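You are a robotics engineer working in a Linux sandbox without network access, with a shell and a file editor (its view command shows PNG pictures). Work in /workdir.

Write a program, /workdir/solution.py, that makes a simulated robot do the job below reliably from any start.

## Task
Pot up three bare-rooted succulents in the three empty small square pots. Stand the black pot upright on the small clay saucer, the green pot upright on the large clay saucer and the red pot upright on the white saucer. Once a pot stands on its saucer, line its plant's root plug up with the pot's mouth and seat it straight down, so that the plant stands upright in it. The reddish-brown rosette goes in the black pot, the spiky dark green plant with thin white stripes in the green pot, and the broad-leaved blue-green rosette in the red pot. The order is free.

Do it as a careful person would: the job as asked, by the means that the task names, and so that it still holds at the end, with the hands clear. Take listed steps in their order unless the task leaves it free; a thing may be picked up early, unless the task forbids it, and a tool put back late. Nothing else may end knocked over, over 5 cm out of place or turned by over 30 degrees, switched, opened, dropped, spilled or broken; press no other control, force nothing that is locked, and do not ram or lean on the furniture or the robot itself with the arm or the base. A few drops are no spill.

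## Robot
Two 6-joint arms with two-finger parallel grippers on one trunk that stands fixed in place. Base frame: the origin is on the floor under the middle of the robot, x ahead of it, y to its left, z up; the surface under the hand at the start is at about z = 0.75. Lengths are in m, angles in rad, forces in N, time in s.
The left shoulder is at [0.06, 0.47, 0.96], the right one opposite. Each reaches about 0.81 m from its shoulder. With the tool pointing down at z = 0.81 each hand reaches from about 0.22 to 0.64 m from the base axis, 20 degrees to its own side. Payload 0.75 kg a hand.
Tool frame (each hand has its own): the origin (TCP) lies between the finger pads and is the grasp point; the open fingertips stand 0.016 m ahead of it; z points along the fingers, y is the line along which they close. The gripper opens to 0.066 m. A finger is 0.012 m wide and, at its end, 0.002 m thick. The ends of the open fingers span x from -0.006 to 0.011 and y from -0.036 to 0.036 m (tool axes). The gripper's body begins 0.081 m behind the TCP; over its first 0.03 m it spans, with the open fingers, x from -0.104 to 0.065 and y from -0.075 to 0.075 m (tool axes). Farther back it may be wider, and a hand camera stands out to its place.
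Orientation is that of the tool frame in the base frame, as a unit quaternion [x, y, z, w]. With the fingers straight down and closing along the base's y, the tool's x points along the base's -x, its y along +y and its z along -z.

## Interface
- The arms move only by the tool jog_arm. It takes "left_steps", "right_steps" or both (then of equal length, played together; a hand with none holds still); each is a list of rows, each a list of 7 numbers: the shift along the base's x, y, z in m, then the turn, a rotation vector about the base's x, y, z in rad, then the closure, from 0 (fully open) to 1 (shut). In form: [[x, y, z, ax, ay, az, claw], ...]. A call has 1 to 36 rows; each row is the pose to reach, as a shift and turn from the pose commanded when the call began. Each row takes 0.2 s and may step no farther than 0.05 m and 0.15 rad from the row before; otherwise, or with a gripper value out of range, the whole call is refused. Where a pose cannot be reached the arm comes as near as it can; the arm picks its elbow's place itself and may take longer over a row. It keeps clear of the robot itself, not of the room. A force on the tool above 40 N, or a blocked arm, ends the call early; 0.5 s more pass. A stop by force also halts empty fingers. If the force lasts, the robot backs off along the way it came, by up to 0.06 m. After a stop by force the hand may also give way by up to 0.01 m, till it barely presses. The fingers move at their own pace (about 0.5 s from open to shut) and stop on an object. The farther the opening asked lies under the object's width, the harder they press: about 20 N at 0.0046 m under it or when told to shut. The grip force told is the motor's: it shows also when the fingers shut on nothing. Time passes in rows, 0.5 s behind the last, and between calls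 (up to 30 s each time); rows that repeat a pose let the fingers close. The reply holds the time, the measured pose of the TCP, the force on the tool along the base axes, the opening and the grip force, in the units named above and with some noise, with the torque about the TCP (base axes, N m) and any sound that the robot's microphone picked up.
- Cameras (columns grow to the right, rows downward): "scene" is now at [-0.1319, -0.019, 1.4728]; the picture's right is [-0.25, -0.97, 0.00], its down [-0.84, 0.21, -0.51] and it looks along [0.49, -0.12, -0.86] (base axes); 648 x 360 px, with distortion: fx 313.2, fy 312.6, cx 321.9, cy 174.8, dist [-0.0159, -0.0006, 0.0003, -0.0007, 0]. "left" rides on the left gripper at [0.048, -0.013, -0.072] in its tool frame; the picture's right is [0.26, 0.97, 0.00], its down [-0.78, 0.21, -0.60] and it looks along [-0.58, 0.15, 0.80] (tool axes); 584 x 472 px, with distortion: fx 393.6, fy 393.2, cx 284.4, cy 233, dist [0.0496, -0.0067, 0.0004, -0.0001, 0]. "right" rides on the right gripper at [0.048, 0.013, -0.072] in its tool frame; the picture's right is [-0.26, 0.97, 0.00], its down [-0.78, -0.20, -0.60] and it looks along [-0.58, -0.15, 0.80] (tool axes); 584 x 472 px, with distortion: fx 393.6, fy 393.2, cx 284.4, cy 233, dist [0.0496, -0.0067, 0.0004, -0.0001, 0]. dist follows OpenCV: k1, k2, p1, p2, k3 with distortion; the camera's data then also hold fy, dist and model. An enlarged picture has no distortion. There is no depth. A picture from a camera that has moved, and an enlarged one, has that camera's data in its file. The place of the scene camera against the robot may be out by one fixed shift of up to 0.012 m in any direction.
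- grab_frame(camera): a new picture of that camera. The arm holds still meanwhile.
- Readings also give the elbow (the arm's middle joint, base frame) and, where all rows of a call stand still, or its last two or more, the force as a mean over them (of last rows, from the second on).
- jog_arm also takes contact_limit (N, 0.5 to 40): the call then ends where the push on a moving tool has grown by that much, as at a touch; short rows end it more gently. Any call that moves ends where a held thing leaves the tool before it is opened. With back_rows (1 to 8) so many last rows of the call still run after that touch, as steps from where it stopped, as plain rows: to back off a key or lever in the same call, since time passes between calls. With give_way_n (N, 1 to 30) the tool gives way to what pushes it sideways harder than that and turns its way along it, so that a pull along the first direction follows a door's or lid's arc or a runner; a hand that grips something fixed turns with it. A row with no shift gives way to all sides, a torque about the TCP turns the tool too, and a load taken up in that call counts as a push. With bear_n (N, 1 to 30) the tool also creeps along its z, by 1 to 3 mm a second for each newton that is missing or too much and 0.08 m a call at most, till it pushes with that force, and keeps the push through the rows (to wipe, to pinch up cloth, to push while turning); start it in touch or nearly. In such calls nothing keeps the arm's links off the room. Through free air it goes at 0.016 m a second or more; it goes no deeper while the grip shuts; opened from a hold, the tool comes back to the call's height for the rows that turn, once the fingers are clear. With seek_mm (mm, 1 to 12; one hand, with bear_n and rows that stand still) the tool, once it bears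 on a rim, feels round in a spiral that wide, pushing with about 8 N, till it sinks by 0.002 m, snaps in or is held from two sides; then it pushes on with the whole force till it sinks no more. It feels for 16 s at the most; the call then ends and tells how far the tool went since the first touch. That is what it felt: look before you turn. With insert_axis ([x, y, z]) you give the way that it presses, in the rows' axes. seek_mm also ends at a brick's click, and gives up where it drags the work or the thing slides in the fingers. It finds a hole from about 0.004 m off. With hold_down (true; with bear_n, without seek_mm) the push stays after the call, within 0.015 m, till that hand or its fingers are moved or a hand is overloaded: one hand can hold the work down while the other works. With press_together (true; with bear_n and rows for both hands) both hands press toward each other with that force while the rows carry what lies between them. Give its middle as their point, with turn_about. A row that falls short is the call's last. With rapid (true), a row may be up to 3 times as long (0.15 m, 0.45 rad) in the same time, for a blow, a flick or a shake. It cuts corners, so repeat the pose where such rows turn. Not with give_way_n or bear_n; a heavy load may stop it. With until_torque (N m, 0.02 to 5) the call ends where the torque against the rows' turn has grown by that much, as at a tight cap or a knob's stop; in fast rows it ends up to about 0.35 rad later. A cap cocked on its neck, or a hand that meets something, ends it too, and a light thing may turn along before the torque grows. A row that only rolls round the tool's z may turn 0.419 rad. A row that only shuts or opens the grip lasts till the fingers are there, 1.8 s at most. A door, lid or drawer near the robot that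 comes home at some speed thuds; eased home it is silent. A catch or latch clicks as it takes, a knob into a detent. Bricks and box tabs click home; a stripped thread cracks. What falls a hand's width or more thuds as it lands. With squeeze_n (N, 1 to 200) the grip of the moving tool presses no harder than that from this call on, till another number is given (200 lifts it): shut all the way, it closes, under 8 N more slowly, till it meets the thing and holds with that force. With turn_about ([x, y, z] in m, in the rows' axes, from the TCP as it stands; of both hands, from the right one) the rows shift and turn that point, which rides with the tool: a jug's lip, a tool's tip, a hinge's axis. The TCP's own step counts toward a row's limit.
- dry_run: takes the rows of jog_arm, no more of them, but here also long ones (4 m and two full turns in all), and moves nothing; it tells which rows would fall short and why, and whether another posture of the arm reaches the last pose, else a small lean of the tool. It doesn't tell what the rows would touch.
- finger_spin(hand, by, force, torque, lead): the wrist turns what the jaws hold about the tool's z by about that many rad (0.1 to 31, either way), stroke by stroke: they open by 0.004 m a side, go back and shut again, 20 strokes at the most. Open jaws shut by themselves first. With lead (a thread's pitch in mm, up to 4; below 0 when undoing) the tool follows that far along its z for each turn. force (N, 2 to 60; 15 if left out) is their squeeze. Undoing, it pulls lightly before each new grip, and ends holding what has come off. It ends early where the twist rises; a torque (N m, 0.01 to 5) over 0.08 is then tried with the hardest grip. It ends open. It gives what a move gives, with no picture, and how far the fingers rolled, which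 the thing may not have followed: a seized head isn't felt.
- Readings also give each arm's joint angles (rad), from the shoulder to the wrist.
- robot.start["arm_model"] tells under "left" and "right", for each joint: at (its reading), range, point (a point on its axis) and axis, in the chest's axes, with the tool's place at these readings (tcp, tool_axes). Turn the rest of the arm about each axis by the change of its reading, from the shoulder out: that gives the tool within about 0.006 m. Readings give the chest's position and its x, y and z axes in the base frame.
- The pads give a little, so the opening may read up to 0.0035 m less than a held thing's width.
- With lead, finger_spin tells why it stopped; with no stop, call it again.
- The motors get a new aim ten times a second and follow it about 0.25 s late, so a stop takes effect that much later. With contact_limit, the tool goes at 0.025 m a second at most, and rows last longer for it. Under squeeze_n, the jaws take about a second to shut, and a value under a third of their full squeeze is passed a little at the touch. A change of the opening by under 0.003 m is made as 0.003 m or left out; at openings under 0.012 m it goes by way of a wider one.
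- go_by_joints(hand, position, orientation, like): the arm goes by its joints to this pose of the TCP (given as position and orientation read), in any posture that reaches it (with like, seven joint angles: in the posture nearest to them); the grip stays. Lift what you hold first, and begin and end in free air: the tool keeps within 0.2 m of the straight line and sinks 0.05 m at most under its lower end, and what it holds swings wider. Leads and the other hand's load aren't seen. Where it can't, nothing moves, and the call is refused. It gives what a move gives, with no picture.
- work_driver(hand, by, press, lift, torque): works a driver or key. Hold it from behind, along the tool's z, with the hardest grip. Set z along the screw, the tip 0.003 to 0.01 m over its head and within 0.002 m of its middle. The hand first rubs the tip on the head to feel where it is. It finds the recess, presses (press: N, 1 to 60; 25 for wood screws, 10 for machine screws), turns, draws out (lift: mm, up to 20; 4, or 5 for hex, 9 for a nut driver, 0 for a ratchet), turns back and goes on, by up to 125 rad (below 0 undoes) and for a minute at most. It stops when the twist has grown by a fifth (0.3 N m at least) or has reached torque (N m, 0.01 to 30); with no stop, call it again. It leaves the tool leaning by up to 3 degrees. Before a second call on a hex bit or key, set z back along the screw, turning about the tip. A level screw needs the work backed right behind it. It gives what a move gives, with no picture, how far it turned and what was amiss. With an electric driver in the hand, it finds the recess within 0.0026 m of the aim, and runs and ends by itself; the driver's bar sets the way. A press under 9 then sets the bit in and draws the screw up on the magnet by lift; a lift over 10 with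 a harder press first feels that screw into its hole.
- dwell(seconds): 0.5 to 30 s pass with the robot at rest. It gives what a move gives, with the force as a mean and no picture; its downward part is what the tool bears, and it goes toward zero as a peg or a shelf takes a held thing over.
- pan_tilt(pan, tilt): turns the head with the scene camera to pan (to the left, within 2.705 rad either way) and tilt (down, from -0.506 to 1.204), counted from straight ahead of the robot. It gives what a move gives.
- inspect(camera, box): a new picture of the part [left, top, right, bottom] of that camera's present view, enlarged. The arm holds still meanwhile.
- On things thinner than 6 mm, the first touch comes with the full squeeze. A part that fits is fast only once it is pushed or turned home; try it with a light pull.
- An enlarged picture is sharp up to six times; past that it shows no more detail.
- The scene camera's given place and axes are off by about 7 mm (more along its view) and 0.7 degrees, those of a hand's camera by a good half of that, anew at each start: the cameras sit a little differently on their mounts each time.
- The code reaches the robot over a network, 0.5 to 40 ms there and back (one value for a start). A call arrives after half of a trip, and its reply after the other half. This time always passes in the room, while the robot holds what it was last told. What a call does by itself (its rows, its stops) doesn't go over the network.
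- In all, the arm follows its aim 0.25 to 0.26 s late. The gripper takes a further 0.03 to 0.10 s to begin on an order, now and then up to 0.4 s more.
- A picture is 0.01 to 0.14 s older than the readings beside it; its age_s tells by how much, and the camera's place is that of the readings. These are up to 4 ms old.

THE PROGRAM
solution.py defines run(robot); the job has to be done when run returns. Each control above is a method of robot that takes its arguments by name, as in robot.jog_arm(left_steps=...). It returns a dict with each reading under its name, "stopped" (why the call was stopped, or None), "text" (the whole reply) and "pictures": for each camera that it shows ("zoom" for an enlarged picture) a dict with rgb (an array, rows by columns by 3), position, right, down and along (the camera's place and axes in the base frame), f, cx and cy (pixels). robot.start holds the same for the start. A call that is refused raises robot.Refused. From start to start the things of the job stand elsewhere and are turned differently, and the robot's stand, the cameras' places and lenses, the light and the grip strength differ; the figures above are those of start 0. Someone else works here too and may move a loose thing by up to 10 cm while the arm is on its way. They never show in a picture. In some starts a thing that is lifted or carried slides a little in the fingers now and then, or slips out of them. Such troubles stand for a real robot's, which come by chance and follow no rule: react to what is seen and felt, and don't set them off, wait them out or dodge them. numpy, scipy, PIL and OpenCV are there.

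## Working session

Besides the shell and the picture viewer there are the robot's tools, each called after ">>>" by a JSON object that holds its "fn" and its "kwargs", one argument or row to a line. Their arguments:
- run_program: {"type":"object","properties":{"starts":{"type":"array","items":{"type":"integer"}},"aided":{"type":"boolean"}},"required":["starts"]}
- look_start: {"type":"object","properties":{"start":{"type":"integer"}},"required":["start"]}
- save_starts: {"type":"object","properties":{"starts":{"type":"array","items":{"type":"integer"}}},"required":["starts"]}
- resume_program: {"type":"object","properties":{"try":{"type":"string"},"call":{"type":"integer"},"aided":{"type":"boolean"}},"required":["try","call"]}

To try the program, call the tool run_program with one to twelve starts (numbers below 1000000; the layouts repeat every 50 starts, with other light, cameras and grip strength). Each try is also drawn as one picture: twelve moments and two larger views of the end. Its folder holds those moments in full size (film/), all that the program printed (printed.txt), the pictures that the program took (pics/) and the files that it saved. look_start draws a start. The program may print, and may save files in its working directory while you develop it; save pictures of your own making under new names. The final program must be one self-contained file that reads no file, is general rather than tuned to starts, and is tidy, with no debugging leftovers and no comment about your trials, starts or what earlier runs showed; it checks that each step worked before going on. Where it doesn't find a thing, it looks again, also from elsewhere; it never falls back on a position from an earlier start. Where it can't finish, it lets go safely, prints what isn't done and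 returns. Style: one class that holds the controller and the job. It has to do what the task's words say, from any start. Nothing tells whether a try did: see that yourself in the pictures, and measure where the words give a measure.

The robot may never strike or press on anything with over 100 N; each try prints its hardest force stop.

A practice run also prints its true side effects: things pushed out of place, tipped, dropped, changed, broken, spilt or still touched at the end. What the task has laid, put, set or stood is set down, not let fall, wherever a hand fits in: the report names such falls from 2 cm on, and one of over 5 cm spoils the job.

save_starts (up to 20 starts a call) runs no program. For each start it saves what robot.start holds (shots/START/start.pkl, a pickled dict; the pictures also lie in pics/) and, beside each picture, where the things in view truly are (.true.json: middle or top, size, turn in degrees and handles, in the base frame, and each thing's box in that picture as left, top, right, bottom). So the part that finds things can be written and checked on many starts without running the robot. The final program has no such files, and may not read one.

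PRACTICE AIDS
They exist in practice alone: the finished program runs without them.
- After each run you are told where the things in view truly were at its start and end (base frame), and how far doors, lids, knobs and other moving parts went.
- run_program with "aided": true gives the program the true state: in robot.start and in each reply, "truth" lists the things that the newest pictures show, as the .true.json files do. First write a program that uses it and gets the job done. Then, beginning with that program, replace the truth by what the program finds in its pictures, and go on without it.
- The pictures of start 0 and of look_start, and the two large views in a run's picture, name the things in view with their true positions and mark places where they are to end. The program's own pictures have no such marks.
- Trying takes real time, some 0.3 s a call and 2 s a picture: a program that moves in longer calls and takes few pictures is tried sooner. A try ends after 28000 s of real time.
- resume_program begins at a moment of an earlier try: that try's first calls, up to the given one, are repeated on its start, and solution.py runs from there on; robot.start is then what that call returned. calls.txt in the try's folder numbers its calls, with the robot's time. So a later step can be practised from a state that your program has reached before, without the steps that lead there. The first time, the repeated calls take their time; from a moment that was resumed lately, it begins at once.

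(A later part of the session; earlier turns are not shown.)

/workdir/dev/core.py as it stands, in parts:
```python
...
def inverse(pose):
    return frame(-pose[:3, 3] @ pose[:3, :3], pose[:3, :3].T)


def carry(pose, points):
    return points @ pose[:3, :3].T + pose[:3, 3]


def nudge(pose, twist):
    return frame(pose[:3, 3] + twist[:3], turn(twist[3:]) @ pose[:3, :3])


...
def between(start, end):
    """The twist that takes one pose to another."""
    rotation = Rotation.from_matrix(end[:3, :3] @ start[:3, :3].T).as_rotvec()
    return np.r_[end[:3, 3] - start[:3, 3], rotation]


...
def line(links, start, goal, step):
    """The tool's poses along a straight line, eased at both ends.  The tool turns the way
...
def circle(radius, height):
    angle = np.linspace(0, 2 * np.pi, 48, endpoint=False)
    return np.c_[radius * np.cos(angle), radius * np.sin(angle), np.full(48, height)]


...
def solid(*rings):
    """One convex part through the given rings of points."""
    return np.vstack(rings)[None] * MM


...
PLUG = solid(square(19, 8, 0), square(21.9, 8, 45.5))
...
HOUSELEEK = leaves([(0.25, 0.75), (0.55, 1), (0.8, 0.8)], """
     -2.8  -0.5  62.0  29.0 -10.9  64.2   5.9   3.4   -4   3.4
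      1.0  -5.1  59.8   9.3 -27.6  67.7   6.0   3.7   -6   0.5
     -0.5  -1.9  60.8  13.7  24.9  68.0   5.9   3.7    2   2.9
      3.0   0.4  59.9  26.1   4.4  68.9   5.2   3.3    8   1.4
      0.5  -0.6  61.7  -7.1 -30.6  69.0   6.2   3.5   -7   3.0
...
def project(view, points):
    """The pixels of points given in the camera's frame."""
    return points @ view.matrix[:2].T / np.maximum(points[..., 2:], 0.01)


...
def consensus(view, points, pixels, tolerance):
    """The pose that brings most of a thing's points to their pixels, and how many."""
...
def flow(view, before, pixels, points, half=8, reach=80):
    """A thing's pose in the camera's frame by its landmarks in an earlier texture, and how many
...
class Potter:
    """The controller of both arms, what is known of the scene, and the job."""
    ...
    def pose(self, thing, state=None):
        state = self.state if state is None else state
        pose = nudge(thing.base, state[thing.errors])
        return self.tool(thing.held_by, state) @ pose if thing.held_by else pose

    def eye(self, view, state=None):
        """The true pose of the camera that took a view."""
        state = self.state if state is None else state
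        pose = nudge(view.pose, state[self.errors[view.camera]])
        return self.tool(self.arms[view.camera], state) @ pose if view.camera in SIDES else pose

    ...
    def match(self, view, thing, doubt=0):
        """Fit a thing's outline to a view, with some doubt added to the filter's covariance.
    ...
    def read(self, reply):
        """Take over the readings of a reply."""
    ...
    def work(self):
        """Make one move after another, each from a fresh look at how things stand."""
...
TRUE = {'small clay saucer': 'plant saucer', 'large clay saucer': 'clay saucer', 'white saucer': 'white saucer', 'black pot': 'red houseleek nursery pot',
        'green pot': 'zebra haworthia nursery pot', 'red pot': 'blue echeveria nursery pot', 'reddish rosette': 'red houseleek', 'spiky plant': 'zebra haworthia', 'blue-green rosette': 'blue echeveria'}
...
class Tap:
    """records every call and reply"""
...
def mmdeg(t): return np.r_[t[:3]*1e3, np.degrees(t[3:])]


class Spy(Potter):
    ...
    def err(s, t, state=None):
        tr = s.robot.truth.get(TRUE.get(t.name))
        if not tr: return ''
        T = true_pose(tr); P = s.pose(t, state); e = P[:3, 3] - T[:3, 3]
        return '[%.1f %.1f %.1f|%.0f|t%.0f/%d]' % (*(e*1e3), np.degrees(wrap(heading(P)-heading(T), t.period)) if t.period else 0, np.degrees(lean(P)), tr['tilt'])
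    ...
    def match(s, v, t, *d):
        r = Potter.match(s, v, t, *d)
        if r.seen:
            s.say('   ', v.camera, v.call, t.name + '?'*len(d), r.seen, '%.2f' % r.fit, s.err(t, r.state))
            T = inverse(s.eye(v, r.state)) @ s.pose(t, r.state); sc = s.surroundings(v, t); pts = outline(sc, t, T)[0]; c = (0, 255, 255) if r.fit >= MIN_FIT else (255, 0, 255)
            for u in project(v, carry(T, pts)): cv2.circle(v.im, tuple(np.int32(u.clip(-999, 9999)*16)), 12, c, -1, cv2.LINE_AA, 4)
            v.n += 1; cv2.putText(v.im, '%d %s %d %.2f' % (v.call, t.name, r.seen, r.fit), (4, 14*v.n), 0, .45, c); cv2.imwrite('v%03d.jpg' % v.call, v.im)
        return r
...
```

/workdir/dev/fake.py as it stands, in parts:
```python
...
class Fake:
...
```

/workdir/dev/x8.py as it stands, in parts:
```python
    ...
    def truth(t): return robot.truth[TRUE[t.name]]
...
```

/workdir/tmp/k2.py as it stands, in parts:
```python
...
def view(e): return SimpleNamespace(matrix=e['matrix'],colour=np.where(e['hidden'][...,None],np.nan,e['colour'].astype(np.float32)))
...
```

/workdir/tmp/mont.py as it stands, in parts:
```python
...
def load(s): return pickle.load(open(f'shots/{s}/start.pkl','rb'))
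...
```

View /workdir/runs/049_start34/film.png

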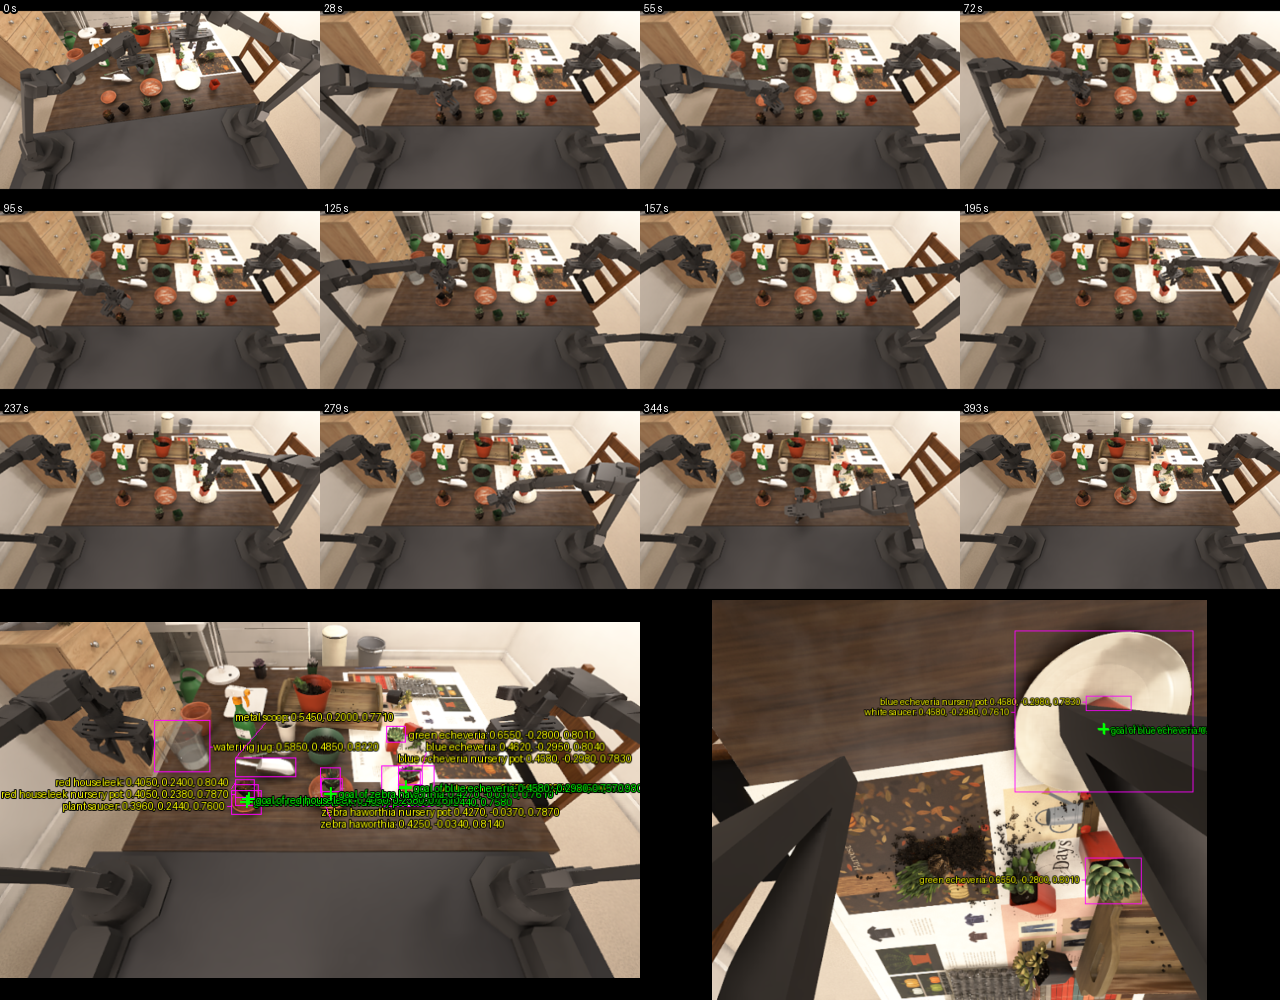

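```bash
cd /workdir && export OMP_NUM_THREADS=1 && cat > tmp/t61.py <<'E'
import sys,pickle,numpy as np,cv2
run=sys.argv[1]
st,calls=pickle.load(open('/workdir/runs/%s/tap.pkl'%run,'rb'))
ims=[]; t=0; xmax={}
for k,(name,kw,r) in enumerate(calls,1):
    t=r.get('time_s',t)
    if name=='grab_frame' and 'scene' in r['pictures']:
        im=cv2.imdecode(r['pictures']['scene']['rgb'],1)[:,:,::-1][40:150,260:440]
        im=cv2.resize(im,None,fx=2.6,fy=2.6,interpolation=cv2.INTER_CUBIC); cv2.putText(im,'%d t=%.0f'%(k,t),(4,18),0,.6,(0,255,255),2); ims.append(im)
while len(ims)%4: ims.append(0*ims[0])
cv2.imwrite('tmp/tray.png',np.vstack([np.hstack(ims[i:i+4]) for i in range(0,len(ims),4)]))
for h in ('left','right'):
    P=np.array([r[h+'_position'] for _,_,r in calls if h+'_position' in r]); E=np.array([r[h+'_elbow'] for _,_,r in calls if h+'_elbow' in r]); F=np.array([r[h+'_wrist_force'] for _,_,r in calls if h+'_position' in r])
    print(h,'max x',P[:,0].max(),'min z',P[:,2].min(),'elbow max x',E[:,0].max(),'elbow min z',E[:,2].min(),'max force',np.linalg.norm(F,axis=1).max().round(1))
for k,(name,kw,r) in enumerate(calls,1):
    s=r.get('text','')
    if any(w in s.lower() for w in ('thud','sound','click','knock')): print(k,r.get('time_s'),name,[l for l in s.split('\n') if any(w in l.lower() for w in ('thud','sound','click','knock'))][:2], r.get('right_position'), r.get('left_position'))
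E
python3 tmp/t61.py 049_start34 | cut -c1-220 | head -30
```

```text
left max x 0.3976 min z 0.8053 elbow max x 0.199 elbow min z 1.1631 max force 18.5
right max x 0.4753 min z 0.8022 elbow max x 0.2369 elbow min z 1.119 max force 30.7
```

View /workdir/tmp/tray.png

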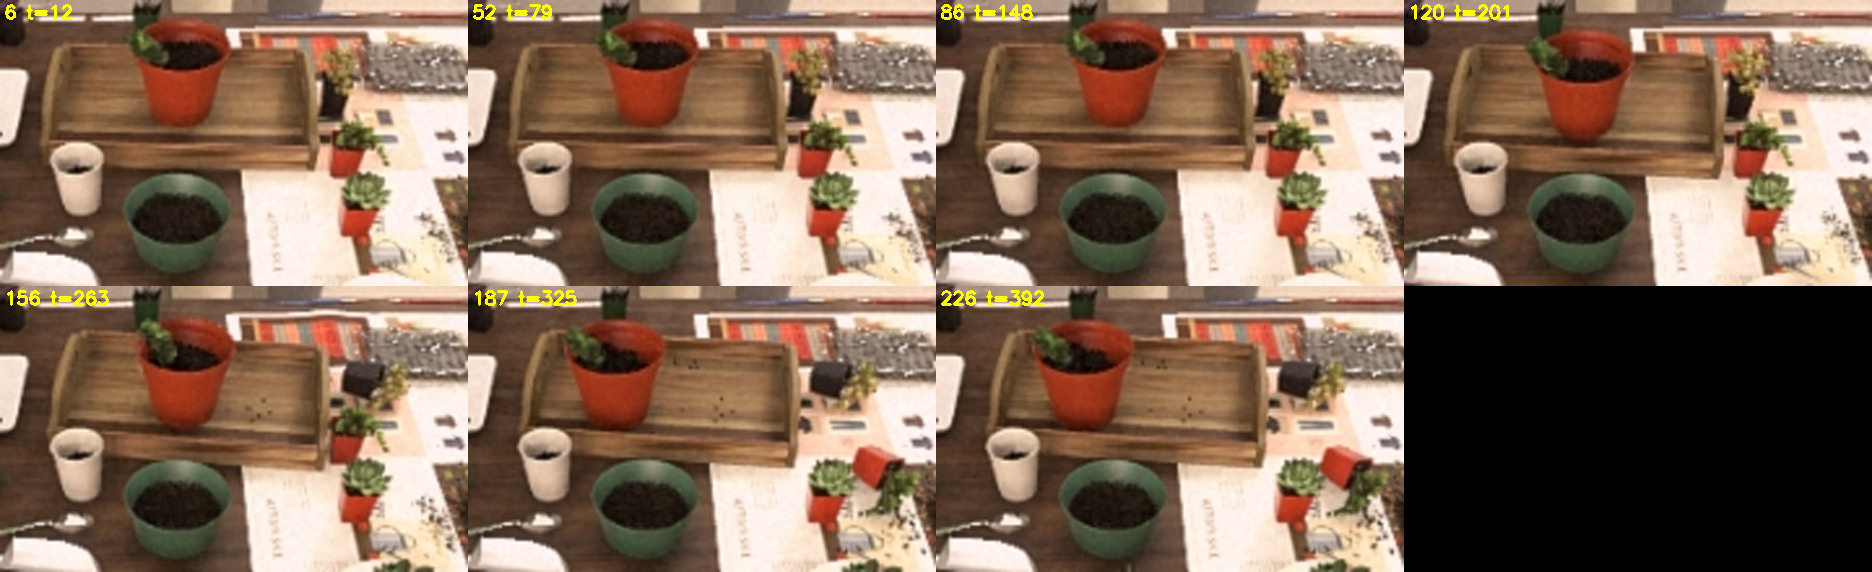

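```bash
cd /workdir && export OMP_NUM_THREADS=1 && cat > tmp/t62.py <<'E'
"""upward force when the red pot is set down, and how far the tray's picture changes"""
import sys,glob,re,pickle,numpy as np,cv2
rows=[]
for run in sorted(sum([glob.glob('/workdir/runs/'+a) for a in sys.argv[1:]],[])):
    st,calls=pickle.load(open(run+'/tap.pkl','rb')); cur=None; out=[]
    for l in open(run+'/log.txt'):
        m=re.match(r'(\d+) PLACE (.*?) (left|right)',l)
        if m: cur=m[2],m[3]
        m=re.match(r'(\d+) RELEASE',l)
        if m and cur and cur[0] in('red pot','blue-green rosette'):
            k=int(m[1]); f=[calls[j-1][2][cur[1]+'_wrist_force'][2] for j in (k-1,k,k+1) if calls[j-1][0]=='jog_arm']
            out.append('%s@%d %s'%(cur[0][:3],k,np.round(f).astype(int))); cur=None
    sc=[cv2.imdecode(r['pictures']['scene']['rgb'],0).astype(np.float32)[45:100,270:420] for n,kw,r in calls if n=='grab_frame' and 'scene' in r['pictures']]
    sc=[cv2.GaussianBlur(s/s.mean(),(0,0),1) for s in sc]
    print(run.split('/')[-1],' '.join(out),'| change',' '.join('%d'%(100*(np.abs(s-sc[0])>0.15).mean()) for s in sc[1:]),flush=True)
E
timeout 400 python3 tmp/t62.py '045*' '049*' '047*' '046*'
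```

```text
045_start202 red@40 [ 2  5 -1] blu@73 [5 5 2] | change 1 17 17 17 17 17
046_start206 red@42 [6 6 5] blu@75 [6 6 2] | change 0 0 0 0 0 0 0
046_start207 red@45 [ 5  7 -1] blu@85 [5 2 0] | change 0 0 0 0 0 0
046_start208 red@123 [5 5 4] blu@164 [5 6 7] | change 0 0 0 0 0 0
046_start209 red@121 [6 5 4] blu@156 [5 6 3] | change 0 0 0 1 3 3 3
046_start210 red@73 [6 8 3] blu@142 [6 7 4] | change 2 3 3 3 3 3
046_start211 red@108 [4 7 3] blu@148 [3 3 2] | change 0 0 0 0 0 0 0
046_start212 red@119 [6 7 6] blu@161 [5 3 3] | change 0 0 0 0 0 0 0
046_start213 red@120 [6 7 5] blu@159 [6 3 1] | change 0 0 0 0 0 0
046_start218 red@109 [5 8 0] blu@142 [5 6 0] | change 0 0 0 0 0 0
046_start219 red@45 [5 4 2] blu@159 [4 4 2] | change 0 0 0 0 0 0
046_start220 red@125 [5 5 4] blu@161 [5 5 4] | change 0 0 0 0 0 0 0
046_start252 red@58 [ 6 10  1] blu@92 [5 5 1] | change 0 0 0 0 0 0 0
047_start169 red@116 [6 4 5] blu@152 [4 5 3] | change 0 0 0 0 0 0
047_start203 red@98 [ 6 10  0] blu@131 [6 6 2] | change 0 0 0 0 0 0
047_start220 red@119 [6 6 4] blu@158 [4 5 4] | change 0 0 0 12 12 12
047_start221 red@40 [ 5 10  6] blu@88 [4 2 3] | change 0 0 0 0 0 0 0
047_start222 red@66 [6 8 5] blu@106 [4 4 2] | change 0 10 10 10 10 10 10
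047_start223 red@41 [6 7 5] blu@76 [6 4 3] | change 0 0 0 0 0 0
047_start224 red@110 [6 7 5] blu@143 [ 4  5 -1] | change 0 0 0 3 3 3
047_start225 red@43 [5 7 4] blu@79 [5 4 4] | change 0 0 0 0 0 0
047_start226 red@122 [5 7 4] blu@157 [5 2 1] | change 0 0 0 0 0 0 0
047_start227 red@111 [7 8 5] blu@145 [4 3 2] | change 0 0 0 1 0 0
047_start228 red@101 [6 8 1] blu@140 [ 6  6 -1] | change 3 3 3 3 3 3 3
047_start229 red@102 [ 6  6 -1] blu@135 [ 6  5 -1] | change 0 0 0 1 1 1
049_start33 red@115 [5 6 5] blu@151 [5 5 4] | change 0 0 0 0 0 0
049_start34 red@115 [6 7 6] blu@152 [5 5 4] | change 0 0 19 39 46 46
```

```bash
cd /workdir && export OMP_NUM_THREADS=1 && python3 dev/lg.py 049_start34 55 90 vm | cut -c1-220; cat tmp/t55.py; python3 tmp/t56.py 'runs/049*'
```

```text
56 L [-60.2 -184.2 -128.4] err [0.6 3.4 0.9 -0.2 0.5 0. ] w 65.7
57 s: HOU 173 0.88 [8.9 -5.7 0|-1]
58 l: F 69 0.57 ; bP 72 0.85 [9.8 -5.3 -0.1|-1|t1/0]; sS 52 1.00 [8.4 -5.9 -0.3|0]; HOU 163 0.77 [7.6 -6.2 -0.1|-0]
59 L [-18. -35. -38.6] err [-0.2 -1. -0.2 -0.1 -0.4 -0.1] w 65.7
60 l: F 69 0.54 ; sS 24 1.00 [8.3 -5.9 -0.5|0]; HOU 151 0.79 [7.3 -6.7 -0.1|0]
61 L [-0.4 -1. -7.7] err [-1.3 0.5 -0.4 0.4 0.3 0. ] w 65.7
62 l: F 69 0.52 ; sS 17 1.00 [8.2 -5.9 -0.5|0]; HAW 139 0.54 [7.3 -7.5 -0.1|-1]; HOU 157 0.80 [7.3 -6.8 0.1|0]
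63 L [0.8 -2.3 -34.8] err [0.7 -1.3 2. -0.2 0.1 0.2] w 65.7
64 L [-0.7 1.3 -2. ] err [0.1 -0.1 -0.6 -0.2 -0.2 -0.2] w 65.7
65 l: F 69 0.52 ; HAW 61 0.94 [7.4 -7.6 -0.1|-1]; HOU 164 0.85 [7.4 -7.0 0.2|0]
66 GRIP 1.0 50.2
67 L [0. 0. 15.] err [-0.2 1.2 -2.3 0.4 0. -0.1] w 51.2
68 l: F 45 0.51 ; HAW 57 0.76 [7.4 -7.6 -0.1|-1]
68 PLACE HOU left cost 0.13 side 180 pitch 0.05 rel yaw -60 [0.246, 0.226, 0.8] yaw 68.0 tilt 7 foot 0.754
69 L [0. 0. 40.] err [-1.8 0.7 -0.1 -0.2 0.2 -0. ] w 51.2
70 L [116.6 -33.9 42.3] err [0.7 -1.2 -0. 1. 0. -0.2] w 51.2
71 l: F 46 0.91 ; bP 131 0.61 [9.8 -4.7 -0.6|-1|t1/0]; sS 11 0.00 [7.9 -5.9 -0.5|0]
72 L [0. 0. 2.2] err [2.2 -0.2 0.5 -0.1 -0.2 0.5] w 51.2
73 L [31.9 54.1 -0.5] err [0.1 -0.2 1. -0.2 -0. 0.2] w 51.2
74 L [-0.1 0.2 -11. ] err [0.3 0. -0.2 0.1 0.1 -0.2] w 51.2
75 l: F 47 0.89 ; bP 34 0.79 [9.9 -4.1 -0.7|-2|t1/0]; sS 30 1.00 [7.8 -5.8 -0.5|0]
76 s: sS 106 1.00 [7.8 -5.8 -0.6|0]; bP 133 0.78 [9.7 -4.9 -0.9|-1|t2/0]
77 L [0.7 0.8 -9. ] err [0.4 -0.2 -0.3 -0.1 -0.1 0.1] w 51.2
78 l: F 47 0.89 ; bP 38 0.68 [9.7 -4.9 -0.9|-1|t2/0]; sS 30 1.00 [7.7 -5.8 -0.6|0]
79 L [-0.4 0.4 -13.8] err [0.1 -0.1 0.6 -0.1 -0.2 0.2] w 51.2
80 l: F 47 0.90 ; bP 49 0.16 [5.7 -3.0 0.2|-1|t2/9]; sS 34 1.00 [7.7 -5.8 -0.7|0]
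81 L [0.2 0.1 -40.9] err [-0.6 -0.1 -2.2 0.2 0.4 -0. ] w 51.2
82 L [0.6 0.1 -3.8] err [-0.2 -0.2 1. -0.1 -0. -0.1] w 51.2
82 RELEASE [0.397, 0.243, 0.807] yaw 146.0 tilt 10 foot 0.759
83 GRIP 0 66.0
84 L [-6.7 3.2 66.8] err [-0.9 0.3 -0.4 0. 0.2 -0.4] w 66.0
84 PLACED HOU left cost 0.13 side 180 pitch 0.05 rel yaw 1 [0.405, 0.24, 0.804] yaw 139.0 tilt 0 foot 0.761
84 SURVEY
85 L [-63.3 195.4 127.5] err [0.3 -0.9 -0.6 0. 0.1 -0.1] w 66.0
86 s: wS 226 0.69 [8.3 -7.5 0|0]; lS 187 0.99 [7.7 -6.9 0.1|0]; sS 94 0.96 [7.7 -5.8 -0.6|0]; rP 188 0.86 [9.2 -8.6 0.0|-0]; gP 188 0.89 [8.7 -8.1 0.1|0]
87 s: bP 123 0.63 [4.3 -3.3 0.3|2|t2/0]; bP 123 0.63 [4.3 -3.3 0.3|2|t2/0]
87 s86: ECH 198 0.78 [7.4 -8.1 0.0|2]; HAW 251 0.66 [5.4 -6.9 -0.1|-0]
88 s: HOU 101 0.85 [2.0 -3.3 0.2|0|t2/0]; HOU 101 0.85 [2.0 -3.3 0.2|0|t2/0]
88 FOUND wS[6.7 -5.2 0|0] lS[4.9 -4.7 0.1|0] sS[4.0 -3.7 -1.0|0] rP[8.1 -6.6 0.1|-0] gP[6.2 -6.6 0.1|0] bP[3.0 -2.4 0.2|2|t2/0] ECH[7.1 -7.6 0.0|2] HAW[4.6 -6.3 -0.1|-0] HOU[2.0 -3.3 0.2|0|t2/0]
88 PICK rP right cost 0.13 side 0 pitch 0.05 rel yaw 7 [0.378, -0.456, 0.779] yaw 98.0 tilt 0 foot 0.75
89 R [24.1 -27.5 -158.1] err [-0.3 0.3 -1.6 0.2 0.6 -0.3] w 66.0
90 s: rP 160 0.93 [7.7 -6.4 0.1|-0]
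import pickle,sys,numpy as np
st,calls=pickle.load(open(sys.argv[1]+'/tap.pkl','rb'))
for n in range(int(sys.argv[2]),int(sys.argv[3])+1):
    out=[]
    for t in calls[n-1][2].get('truth',[]):
        if t['name'] in sys.argv[4:] and 'centre' in t: out.append('%s %s y%.0f t%.0f foot %.3f'%(t['name'][-9:],t['centre'],t['yaw'],t['tilt'],t['foot_top_z'][0]))
    print(n,calls[n-1][0],*sorted(out),sep=' | ')
6 [1.9 3.3 5.4 6.6]
7.1 t34 reddi [ 6. -3.] t11 | P131:.61 S11:.00 | P34:.79 S30:.00 | P38:.68 S30:.00 | P49:.16 S34:.00
3.7 t33 spiky [-2.  3.] t1 | P111:.91 S38:.87 | P3:.00 P?1:.00 S34:.00 | P3:.00 S40:.00 | P11:.00 S48:.00
2.0 t33 blue- [ 2. -0.] t0 | P130:.62 S41:.39 | P89:.54 P?91:.78 S62:.65 | P104:.69 S58:.55 | P103:.76 S57:.54
1.7 t34 blue- [-0. -2.] t1 | P124:.67 S40:.65 | P105:.48 P?105:.84 S56:.68 | P105:.85 S54:.64 | P99:.85 S52:.63
1.2 t34 spiky [-1. -1.] t0 | P92:.77 S36:.93 | P22:.82 S38:.00 | P27:.74 S40:.00 | P44:.68 S46:.00
1.2 t33 reddi [ 0. -1.] t1 | P106:.65 S3:.00 | P69:.45 P?63:.76 S31:.89 | P58:.60 S32:.00 | P65:.57 S31:.83
```

```bash
cd /workdir && export OMP_NUM_THREADS=1 && cat dev/core.py | tail -5; cat dev/mk.py; python3 tmp/t55.py runs/049_start34 64 84 'red houseleek' 'red houseleek nursery pot' | cut -c1-170; P=runs/049_start34; python3 - <<'E'
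import pickle,cv2,numpy as np
st,calls=pickle.load(open('/workdir/runs/049_start34/tap.pkl','rb'))
ims=[cv2.imdecode(calls[k-1][2]['pictures']['left']['rgb'],1)[:,:,::-1][40:340,150:450] for k in (65,68,71,75,78,80)]
cv2.imwrite('/workdir/tmp/g.png',cv2.resize(np.vstack([np.hstack(ims[:3]),np.hstack(ims[3:])]),None,fx=1.4,fy=1.4))
E
```

```text
        t = arm.load; s.say('RELEASE', s.robot.truth.get(TRUE[t.name]), 'estdrop %.1f tips %.1f' % ((s.pose(t)[2, 3]-site[2, 3])*1e3, (carry(s.tool(arm), finger_parts(arm.opening))[..., 2].min()-site[2, 3])*1e3-54.5)); Potter.release(s, arm, site)
    def pick(s, p): s.tell('PICK', p); Potter.pick(s, p)
    def place(s, p): s.tell('PLACE', p); Potter.place(s, p); s.tell('PLACED', p)
    def survey(s, *a):
        s.say('SURVEY'); Potter.survey(s, *a); s.say('FOUND', *[t.name + (s.err(t) if t.known else ' MISSING') for t in s.things])
import sys,glob
src=''.join(open(f).read() for f in sorted(glob.glob('/workdir/src/*.py'),key=lambda f:f.replace('b2','bz').replace('b1','by')))
open('/workdir/dev/core.py','w').write(src+open('/workdir/dev/hooks.py').read())
if len(sys.argv)>1: open('/workdir/solution.py','w').write(src if sys.argv[1]=='final' else src+open('/workdir/dev/hooks.py').read()+open(sys.argv[1]).read())
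import symtable,builtins,ast
text=open('/workdir/solution.py').read(); top=symtable.symtable(text,'s','exec'); have={s.get_name() for s in top.get_symbols() if s.is_assigned() or s.is_imported() or s.is_namespace()}|set(dir(builtins))
def walk(t):
    for s in t.get_symbols():
        if s.is_global() and s.is_referenced() and s.get_name() not in have: print('UNDEFINED',s.get_name(),t.get_name())
    for c in t.get_children(): walk(c)
walk(top)
tree=ast.parse(src); cls=[n for n in tree.body if isinstance(n,ast.ClassDef) and n.name=='Potter'][0]
attrs={n.name for n in cls.body if isinstance(n,ast.FunctionDef)}|{n.attr for n in ast.walk(cls) if isinstance(n,ast.Attribute) and isinstance(n.ctx,ast.Store)}
for n in ast.walk(cls):
    if isinstance(n,ast.Attribute) and isinstance(n.value,ast.Name) and n.value.id=='self' and n.attr not in attrs: print('NO ATTRIBUTE',n.attr,n.lineno)
64 | jog_arm | houseleek [0.248, 0.229, 0.793] y68 t0 foot 0.750 | rsery pot [0.392, 0.243, 0.787] y148 t0 foot 0.758
65 | grab_frame | houseleek [0.248, 0.229, 0.793] y68 t0 foot 0.750 | rsery pot [0.392, 0.243, 0.787] y148 t0 foot 0.758
66 | jog_arm | houseleek [0.248, 0.229, 0.793] y68 t0 foot 0.750 | rsery pot [0.392, 0.243, 0.787] y148 t0 foot 0.758
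67 | jog_arm | houseleek [0.246, 0.226, 0.8] y68 t7 foot 0.754 | rsery pot [0.392, 0.243, 0.787] y148 t0 foot 0.758
68 | grab_frame | houseleek [0.246, 0.226, 0.8] y68 t7 foot 0.754 | rsery pot [0.392, 0.243, 0.787] y148 t0 foot 0.758
69 | jog_arm | houseleek [0.244, 0.227, 0.84] y68 t7 foot 0.794 | rsery pot [0.392, 0.243, 0.787] y148 t0 foot 0.758
70 | jog_arm | houseleek [0.362, 0.189, 0.882] y146 t10 foot 0.834 | rsery pot [0.392, 0.243, 0.787] y148 t0 foot 0.758
71 | grab_frame | houseleek [0.362, 0.189, 0.882] y146 t10 foot 0.834 | rsery pot [0.392, 0.243, 0.787] y148 t0 foot 0.758
72 | jog_arm | houseleek [0.364, 0.188, 0.885] y147 t10 foot 0.837 | rsery pot [0.392, 0.243, 0.787] y148 t0 foot 0.758
73 | jog_arm | houseleek [0.396, 0.241, 0.886] y146 t11 foot 0.838 | rsery pot [0.392, 0.243, 0.787] y148 t0 foot 0.758
74 | jog_arm | houseleek [0.396, 0.242, 0.875] y146 t10 foot 0.827 | rsery pot [0.392, 0.243, 0.787] y148 t0 foot 0.758
75 | grab_frame | houseleek [0.396, 0.242, 0.875] y146 t10 foot 0.827 | rsery pot [0.392, 0.243, 0.787] y148 t0 foot 0.758
76 | inspect | houseleek [0.396, 0.242, 0.874] y146 t10 foot 0.826 | rsery pot [0.392, 0.243, 0.787] y148 t0 foot 0.758
77 | jog_arm | houseleek [0.398, 0.242, 0.865] y146 t11 foot 0.817 | rsery pot [0.392, 0.243, 0.787] y148 t0 foot 0.758
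78 | grab_frame | houseleek [0.398, 0.242, 0.865] y146 t11 foot 0.817 | rsery pot [0.392, 0.243, 0.787] y148 t0 foot 0.758
79 | jog_arm | houseleek [0.397, 0.243, 0.852] y146 t11 foot 0.804 | rsery pot [0.396, 0.241, 0.79] y148 t9 foot 0.757
80 | grab_frame | houseleek [0.397, 0.243, 0.852] y146 t11 foot 0.804 | rsery pot [0.396, 0.241, 0.79] y148 t9 foot 0.757
81 | jog_arm | houseleek [0.397, 0.243, 0.81] y146 t10 foot 0.762 | rsery pot [0.401, 0.239, 0.789] y146 t6 foot 0.757
82 | jog_arm | houseleek [0.397, 0.243, 0.807] y146 t10 foot 0.759 | rsery pot [0.401, 0.239, 0.789] y146 t7 foot 0.757
83 | jog_arm | houseleek [0.405, 0.24, 0.804] y139 t0 foot 0.761 | rsery pot [0.405, 0.238, 0.787] y140 t0 foot 0.758
84 | jog_arm | houseleek [0.405, 0.24, 0.804] y139 t0 foot 0.761 | rsery pot [0.405, 0.238, 0.787] y140 t0 foot 0.758
```

View /workdir/tmp/g.png

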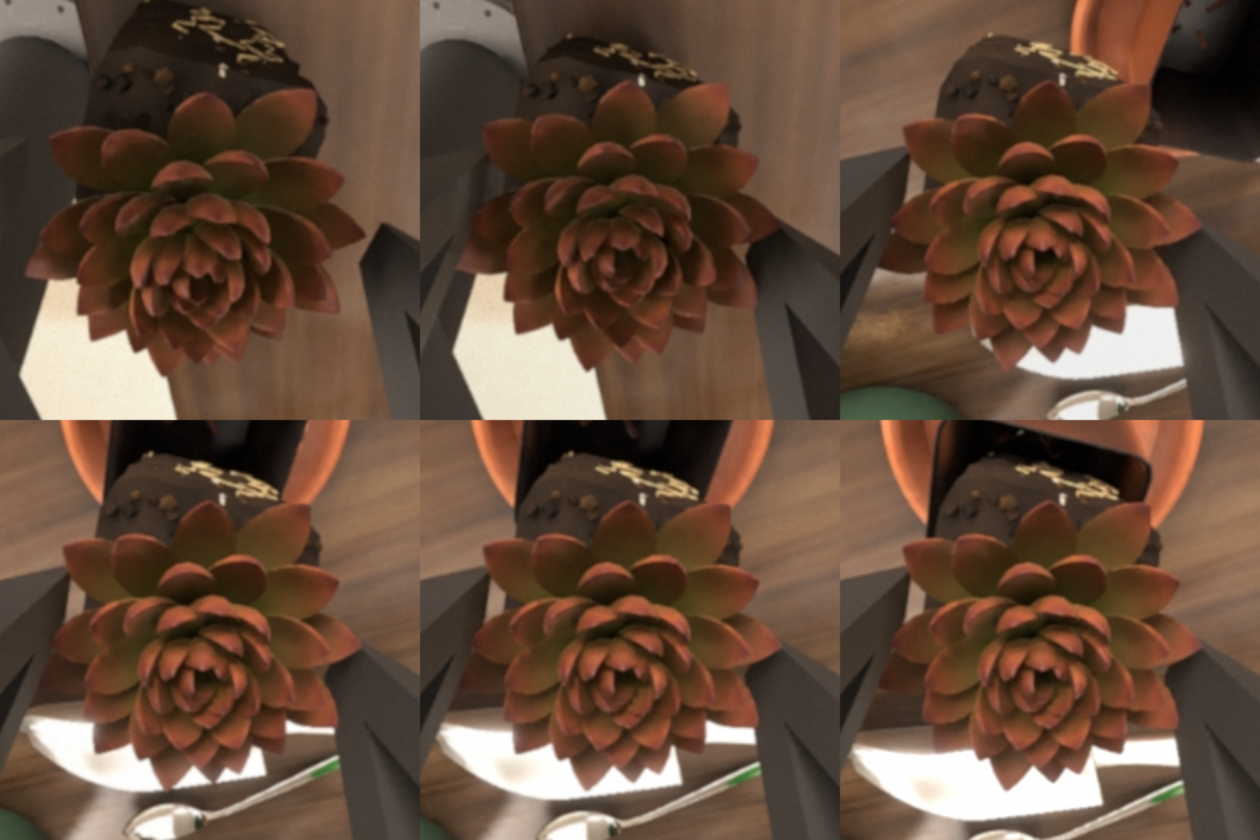

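```bash
cd /workdir && export OMP_NUM_THREADS=1 && cat > tmp/t63.py <<'E'
"""replay up to the first plant's pick; keep the controller just before each look at the held plant"""
import sys,os,pickle,copy
sys.path.insert(0,'/workdir/dev')
import core, fake
from core import *
os.makedirs('/workdir/tmp/fake/x',exist_ok=True); os.chdir('/workdir/tmp/fake/x')
class S(Spy):
    def follow(s,view,thing):
        before=s.pose(thing); marks=thing.marks
        cam=inverse(s.eye(view))@before
        pickle.dump((view,marks,cam),open('/workdir/tmp/fl%d.pkl'%f.k,'wb'))
        c=Potter.follow(s,view,thing); P=s.pose(thing)
        r=Potter.match(s,view,thing)
        print(f.k,thing.name,'marks',len(marks[1]),'count',c,'jump',mmdeg(between(before,P)),'axis',np.degrees(P[:2,2]),s.err(thing),'outline %.2f %d'%(r.fit,r.seen),s.err(thing,r.state),flush=True)
        if f.k>78: raise fake.End('stop')
        return c
f=fake.Fake('/workdir/runs/049_start34'); f.last=None; p=S(Tap(f))
try: p.work()
except fake.End as e: print(e)
E
time python3 tmp/t63.py
```

```text
68 reddish rosette marks 224 count 59 jump [ 0.4  5.3 -6.2  3.1 -0.4  0.2] axis [-0.5 -3.4] [9.5 2.9 2.7|0|t3/7] outline 0.45 134 [8.5 1.9 6.2|1|t3/7]
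71 reddish rosette marks 183 count 102 jump [-0.   0.4 -0.4  0.3  0.1  0.1] axis [ 0.1 -1.3] [6.9 1.7 4.4|1|t1/10] outline 0.39 133 [7.4 0.5 7.8|1|t1/10]
75 reddish rosette marks 176 count 163 jump [-0.1  0.1  0.1  0.1  0.   0. ] axis [ 0.2 -0.2] [5.4 -1.4 2.8|0|t0/10] outline 0.68 136 [8.3 -3.9 6.2|0|t2/10]
78 reddish rosette marks 209 count 188 jump [ 0.1 -0.1  0.  -0.1 -0.1 -0.1] axis [-0.2  0.2] [4.0 -2.2 3.4|1|t0/11] outline 0.68 134 [7.0 -4.9 6.9|1|t3/11]
80 reddish rosette marks 209 count 175 jump [ 0.2 -0.2 -0.  -0.1 -0.1  0. ] axis [-0.3  0.2] [4.8 -3.2 3.2|1|t0/11] outline 0.61 112 [5.2 -4.2 7.1|1|t1/11]
stop
real	0m27.277s
user	0m26.279s
sys	0m1.494s
```

```bash
cd /workdir && export OMP_NUM_THREADS=1 && cat > tmp/t64.py <<'E'
import sys,pickle
sys.path.insert(0,'/workdir/dev')
from core import *
view,(before,pixels,points),cam=pickle.load(open('/workdir/tmp/fl68.pkl','rb'))
half,reach=8,80
old,new=(np.pad(i,half+reach,constant_values=128) for i in (before,view.texture)); size=2*half+1; found=[]; sc=[]
for x,y in pixels.astype(int):
    s=cv2.matchTemplate(new[y:,x:][:size+2*reach,:size+2*reach],old[y+reach:,x+reach:][:size,:size],cv2.TM_CCOEFF_NORMED)
    found.append(np.add(cv2.minMaxLoc(s)[3],(x-reach,y-reach))); sc.append(s.max())
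found=np.array(found); sc=np.array(sc)
pose,c=consensus(view,points,found,4); print(c,mmdeg(between(cam,pose)))
im=cv2.cvtColor(view.texture,cv2.COLOR_GRAY2BGR); Z=3; im=cv2.resize(im,None,fx=Z,fy=Z); im2=im.copy()
res=np.linalg.norm(project(view,carry(pose,points))-found,axis=1)
for a,b,e,s in zip(pixels,found,res,sc):
    if np.linalg.norm(a-b)<45: cv2.line(im,tuple(np.int32(a*Z)),tuple(np.int32(b*Z)),(0,255,0) if e<4 else (0,0,255),1); cv2.circle(im,tuple(np.int32(b*Z)),3,(0,255,0) if e<4 else (0,0,255),-1)
for k in range(6):
    guess=np.float32(project(view,carry(pose,points)))
    f=cv2.calcOpticalFlowPyrLK(before,view.texture,pixels,guess,winSize=(13,13),maxLevel=0,flags=cv2.OPTFLOW_USE_INITIAL_FLOW)[0]
    pose,c=consensus(view,points,f,2); print(c,mmdeg(between(cam,pose)))
res=np.linalg.norm(project(view,carry(pose,points))-f,axis=1)
for a,b,e in zip(project(view,carry(pose,points)),f,res): cv2.line(im2,tuple(np.int32(a*Z)),tuple(np.int32(b*Z)),(0,255,0) if e<2 else (0,0,255),1); cv2.circle(im2,tuple(np.int32(b*Z)),3,(0,255,0) if e<2 else (0,0,255),-1)
cv2.imwrite('/workdir/tmp/g.png',np.hstack([i[30*Z:330*Z,160*Z:430*Z] for i in (im,im2)]))
print('z of points',np.percentile(points[:,2]*1e3,[0,10,25,50,75,100]))
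E
python3 tmp/t64.py
```

```text
76 [ 0.4 -7.3  2.   2.6  0.3  0.3]
59 [-0.1 -7.9  1.6  3.   0.3 -0.1]
59 [-0.2 -8.   1.4  3.2  0.2 -0.2]
59 [-0.3 -8.   1.4  3.2  0.2 -0.2]
58 [-0.1 -8.   1.4  3.1  0.3 -0.2]
59 [-0.2 -8.   1.4  3.2  0.2 -0.2]
59 [-0.3 -8.   1.4  3.2  0.2 -0.2]
z of points [ 9.1 45.1 45.5 67.5 74.1 87.1]
```

View /workdir/tmp/g.png

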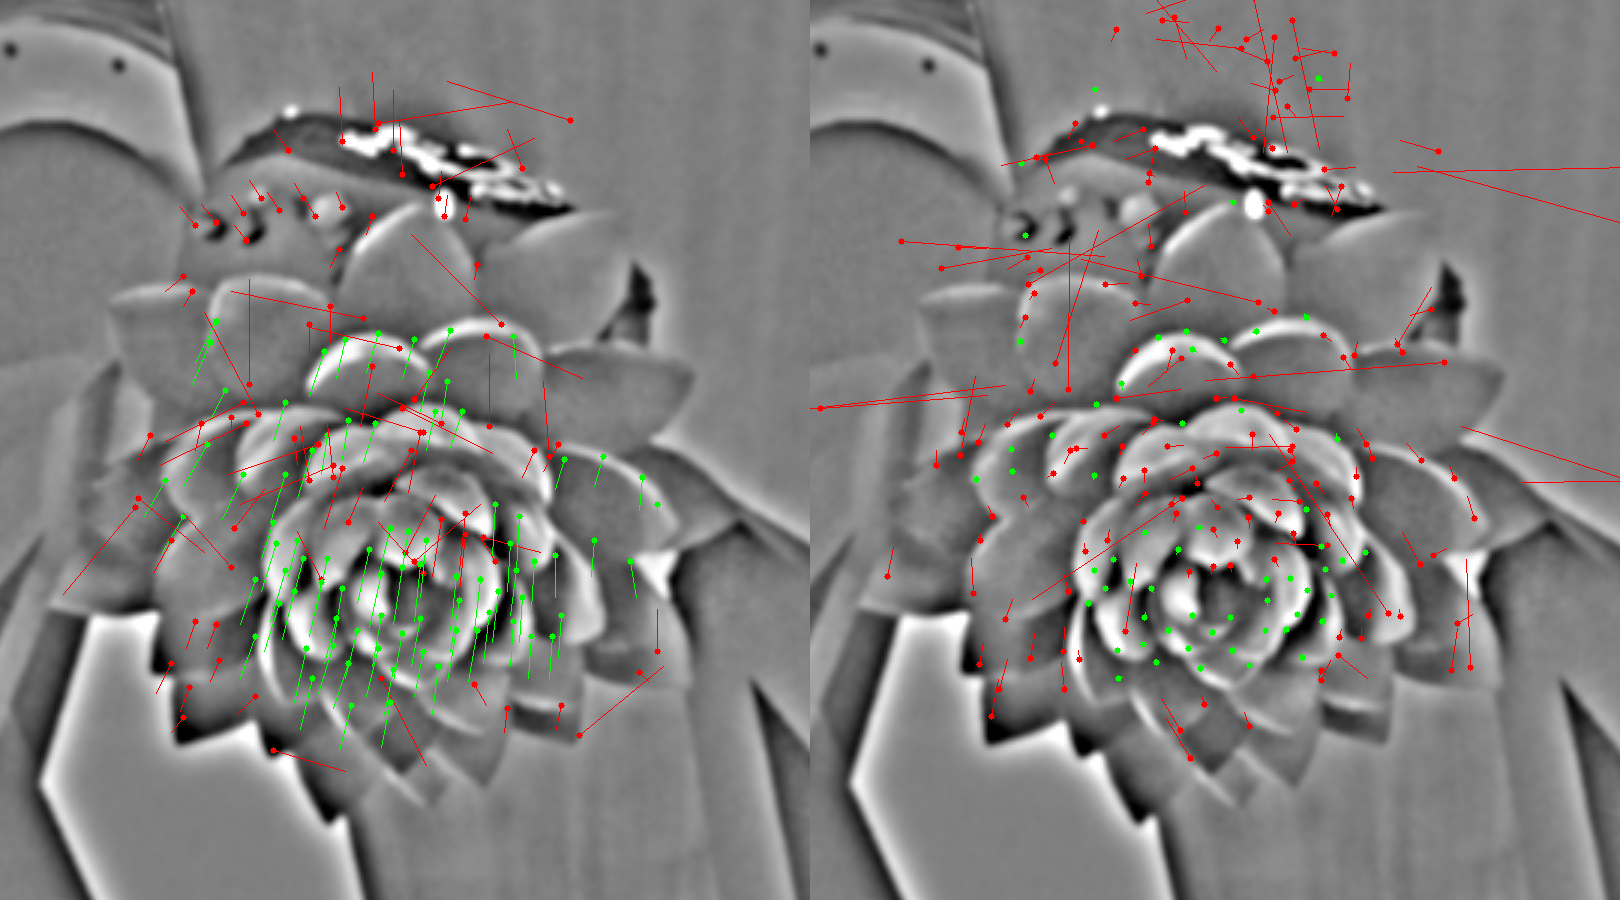

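```bash
cd /workdir && export OMP_NUM_THREADS=1 && cat > tmp/t65.py <<'E'
"""replay runs and keep every input of follow()"""
import sys,os,pickle,glob
sys.path.insert(0,'/workdir/dev')
import core, fake
from core import *
cv2.imwrite=lambda *a:None
class S(Potter):
    def follow(s,view,thing):
        tr=s.robot.truth[TRUE[thing.name]]
        out.append(dict(k=f.k,name=thing.name,view=SimpleNamespace(matrix=view.matrix,texture=view.texture),marks=thing.marks,before=s.pose(thing),eye=s.eye(view),truth=tr))
        return Potter.follow(s,view,thing)
for run in sys.argv[1:]:
    out=[]; f=fake.Fake('/workdir/runs/'+run); f.last=None
    try: S(Tap(f)).work()
    except Exception as e: print(run,repr(e))
    pickle.dump(out,open('/workdir/tmp/fl/%s.pkl'%run,'wb')); print(run,len(out),flush=True)
E
mkdir -p tmp/fl; (python3 tmp/t65.py 049_start34 047_start220 047_start221 047_start222 047_start223 047_start224 047_start225 > tmp/r0.txt 2>&1 &) ; (python3 tmp/t65.py 047_start203 047_start169 049_start33 047_start226 047_start227 047_start228 047_start229 > tmp/r1.txt 2>&1 &)
cat > tmp/t66.py <<'E'
exec(open('/workdir/tmp/t64.py').read().split("pose,c=consensus(view,points,found,4)")[0])
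for tol in (4,5,6,7,8,10,12):
    pose,c=consensus(view,points,found,tol); o='%d: %d %s'%(tol,c,mmdeg(between(cam,pose)))
    for t2 in (2,3):
        p=pose
        for k in range(2):
            guess=np.float32(project(view,carry(p,points)))
            f=cv2.calcOpticalFlowPyrLK(before,view.texture,pixels,guess,winSize=(13,13),maxLevel=0,flags=cv2.OPTFLOW_USE_INITIAL_FLOW)[0]
            p,c=consensus(view,points,f,t2)
        o+=' | %d %s'%(c,mmdeg(between(cam,p)))
    print(o)
E
python3 tmp/t66.py; grep -h "PLACE " runs/04[679]*/log.txt | grep -v pot | grep -o "PLACE [a-z-]*.*'tilt': [0-9]*" | sed "s/PLACE \([a-z-]*\).*'tilt': /\1 /" | sort | uniq -c | tr '\n' ';'
```

```text
4: 76 [ 0.4 -7.3  2.   2.6  0.3  0.3] | 59 [-0.2 -8.   1.4  3.2  0.2 -0.2] | 76 [-0.3 -8.5  1.2  3.7  0.3 -0.4]
5: 81 [-0.2 -8.7  0.7  3.8  0.4 -0.4] | 59 [-0.2 -8.   1.4  3.2  0.2 -0.2] | 80 [ 0.  -8.1  2.   3.1  0.2 -0.1]
6: 96 [-0.5 -6.3  2.4  1.7  0.1 -0.5] | 60 [-0.2 -8.   1.4  3.2  0.2 -0.2] | 77 [-0.3 -8.5  1.1  3.7  0.3 -0.4]
7: 106 [-0.7 -6.1  2.5  1.5  0.2 -0.7] | 59 [-0.2 -8.   1.4  3.2  0.2 -0.2] | 76 [-0.2 -8.5  1.2  3.7  0.3 -0.3]
8: 107 [-0.6 -5.8  2.9  1.2  0.1 -0.7] | 60 [-0.2 -8.   1.4  3.2  0.2 -0.2] | 76 [-0.2 -8.5  1.1  3.7  0.3 -0.4]
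10: 113 [-0.5 -5.4  3.7  0.8  0.2 -0.7] | 60 [-0.2 -8.   1.4  3.1  0.2 -0.2] | 77 [-0.  -8.5  1.1  3.7  0.4 -0.2]
12: 123 [-0.4 -3.7  6.6 -0.9  0.3 -0.6] | 59 [-0.2 -8.   1.5  3.1  0.2 -0.2] | 76 [-0.  -8.5  1.1  3.7  0.4 -0.3]
     20 blue-green 0;      6 blue-green 1;     18 reddish 0;      6 reddish 1;      1 reddish 14;      1 reddish 7;      5 spiky 0;     14 spiky 1;      1 spiky 12;      2 spiky 2;      2 spiky 4;      2 spiky 5;
```

```bash
cd /workdir && export OMP_NUM_THREADS=1 && cat > tmp/t67.py <<'E'
exec(open('/workdir/tmp/t64.py').read().split("pose,c=consensus(view,points,found,4)")[0])
from scipy.optimize import least_squares
def resid(t,keep): return (project(view,carry(nudge(cam,t),points[keep]))-found[keep]).ravel()
near=np.linalg.norm(found-pixels,axis=1)<45
print('near',near.sum(),'scores',np.percentile(sc[near],[10,50,90]).round(2),np.percentile(sc[~near],[10,50,90]).round(2))
for scale in (2,4,8):
    r=least_squares(resid,np.zeros(6),loss='cauchy',f_scale=scale,args=(near,),x_scale=[.001]*3+[.02]*3); e=np.linalg.norm(resid(r.x,near).reshape(-1,2),axis=1)
    print(scale,mmdeg(r.x),(e<2).sum(),(e<4).sum(),(e<8).sum())
for lo,hi in ((0,44),(44,47),(47,64),(64,68),(68,72),(72,76),(76,80),(80,90)):
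    k=near&(points[:,2]*1e3>=lo)&(points[:,2]*1e3<hi)
    if k.any(): print(lo,hi,k.sum(),np.percentile((found-pixels)[k,1],[10,25,50,75,90]))
E
python3 tmp/t67.py; cat tmp/r0.txt tmp/r1.txt
```

```text
near 167 scores [0.8 0.9 1. ] [0.7 0.8 0.9]
2 [-0.4 -4.4  4.5 -0.1  0.1 -0.4] 38 73 107
4 [-0.5 -3.6  5.6 -0.8  0.  -0.3] 35 64 106
8 [-0.6 -1.3  9.1 -3.  -0.2 -0.2] 9 41 108
0 44 8 [11.2 13.  17.  19.  19.3]
44 47 21 [-6.  5.  6.  7.  9.]
47 64 11 [-20. -19. -16.  18.  19.]
64 68 36 [-18.5 -18.  -13.   -9.8  12. ]
68 72 30 [-17.  -16.  -14.   -9.   -5.7]
72 76 21 [-16. -14. -13.  -9.  12.]
76 80 15 [-17.2 -14.  -13.    1.5  18. ]
80 90 25 [-17.  -16.  -15.  -14.   -9.6]
```

```bash
cd /workdir && export OMP_NUM_THREADS=1 && cat > tmp/t68.py <<'E'
import sys,pickle
sys.path.insert(0,'/workdir/dev')
from core import *
view,(before,pixels,points),cam=pickle.load(open('/workdir/tmp/fl68.pkl','rb'))
def redo(view,pixels,cam,parts):
    rays=np.c_[pixels,np.ones(len(pixels))]@np.linalg.inv(view.matrix).T; depth=np.full(len(rays),np.inf)
    for part in parts:
        planes=ConvexHull(carry(cam,part)).equations; slopes=rays@planes[:,:3].T
        enters=np.where(slopes<0,-planes[:,3]/slopes,0).max(axis=1); leaves=np.where(slopes>0,-planes[:,3]/slopes,np.inf).min(axis=1)
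        depth=np.where(enters<leaves,np.minimum(depth,enters),depth)
    hit=np.isfinite(depth); return pixels[hit],carry(inverse(cam),rays[hit]*depth[hit,None])
if __name__=='__main__':
  print('model z top',HOUSELEEK[...,2].max())
  for name,extra in [('plain',[])]+[('bud r%d z%d'%(r,z),[solid(circle(r,64),circle(r,z-8),circle(r*.5,z))[0]]) for r in (10,14,18) for z in (80,84,88)]+[('hull',[HOUSELEEK.reshape(-1,3)])]:
    px,pts=redo(view,pixels,cam,[*HOUSELEEK,*PLUG,*extra]); pose,c=flow(view,before,px,pts)
    print(name,len(px),c,mmdeg(between(cam,pose)))
E
python3 tmp/t68.py; cat tmp/r0.txt tmp/r1.txt
```

```text
model z top 0.0872352963340972
plain 223 54 [ 0.  -7.7  0.8  4.1  0.2 -1.1]
bud r10 z80 223 53 [ 1.2 -2.3  3.3 -0.9 -0.   0.7]
bud r10 z84 223 58 [ 0.4 -2.4  4.4 -0.7  0.2 -0.7]
bud r10 z88 223 61 [ 1.4 -3.2  2.2  0.2  0.1  0.8]
bud r14 z80 223 66 [-0.3  5.5  8.9 -7.8 -0.9  0. ]
bud r14 z84 223 59 [ 0.4 -2.1  3.8 -0.7 -0.2 -0. ]
bud r14 z88 223 62 [ 1.5 -1.6  3.5 -1.1  0.6  0.2]
bud r18 z80 223 72 [-0.6  5.3  8.8 -7.6 -0.8 -0.4]
bud r18 z84 223 73 [-0.4  4.3  7.8 -6.1 -0.9  0.1]
bud r18 z88 223 72 [-0.4  3.9  7.  -5.3 -0.8  0.1]
hull 224 80 [-0.8  4.3  7.8 -5.8 -1.1 -0.1]
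049_start34 15
047_start203 15
```

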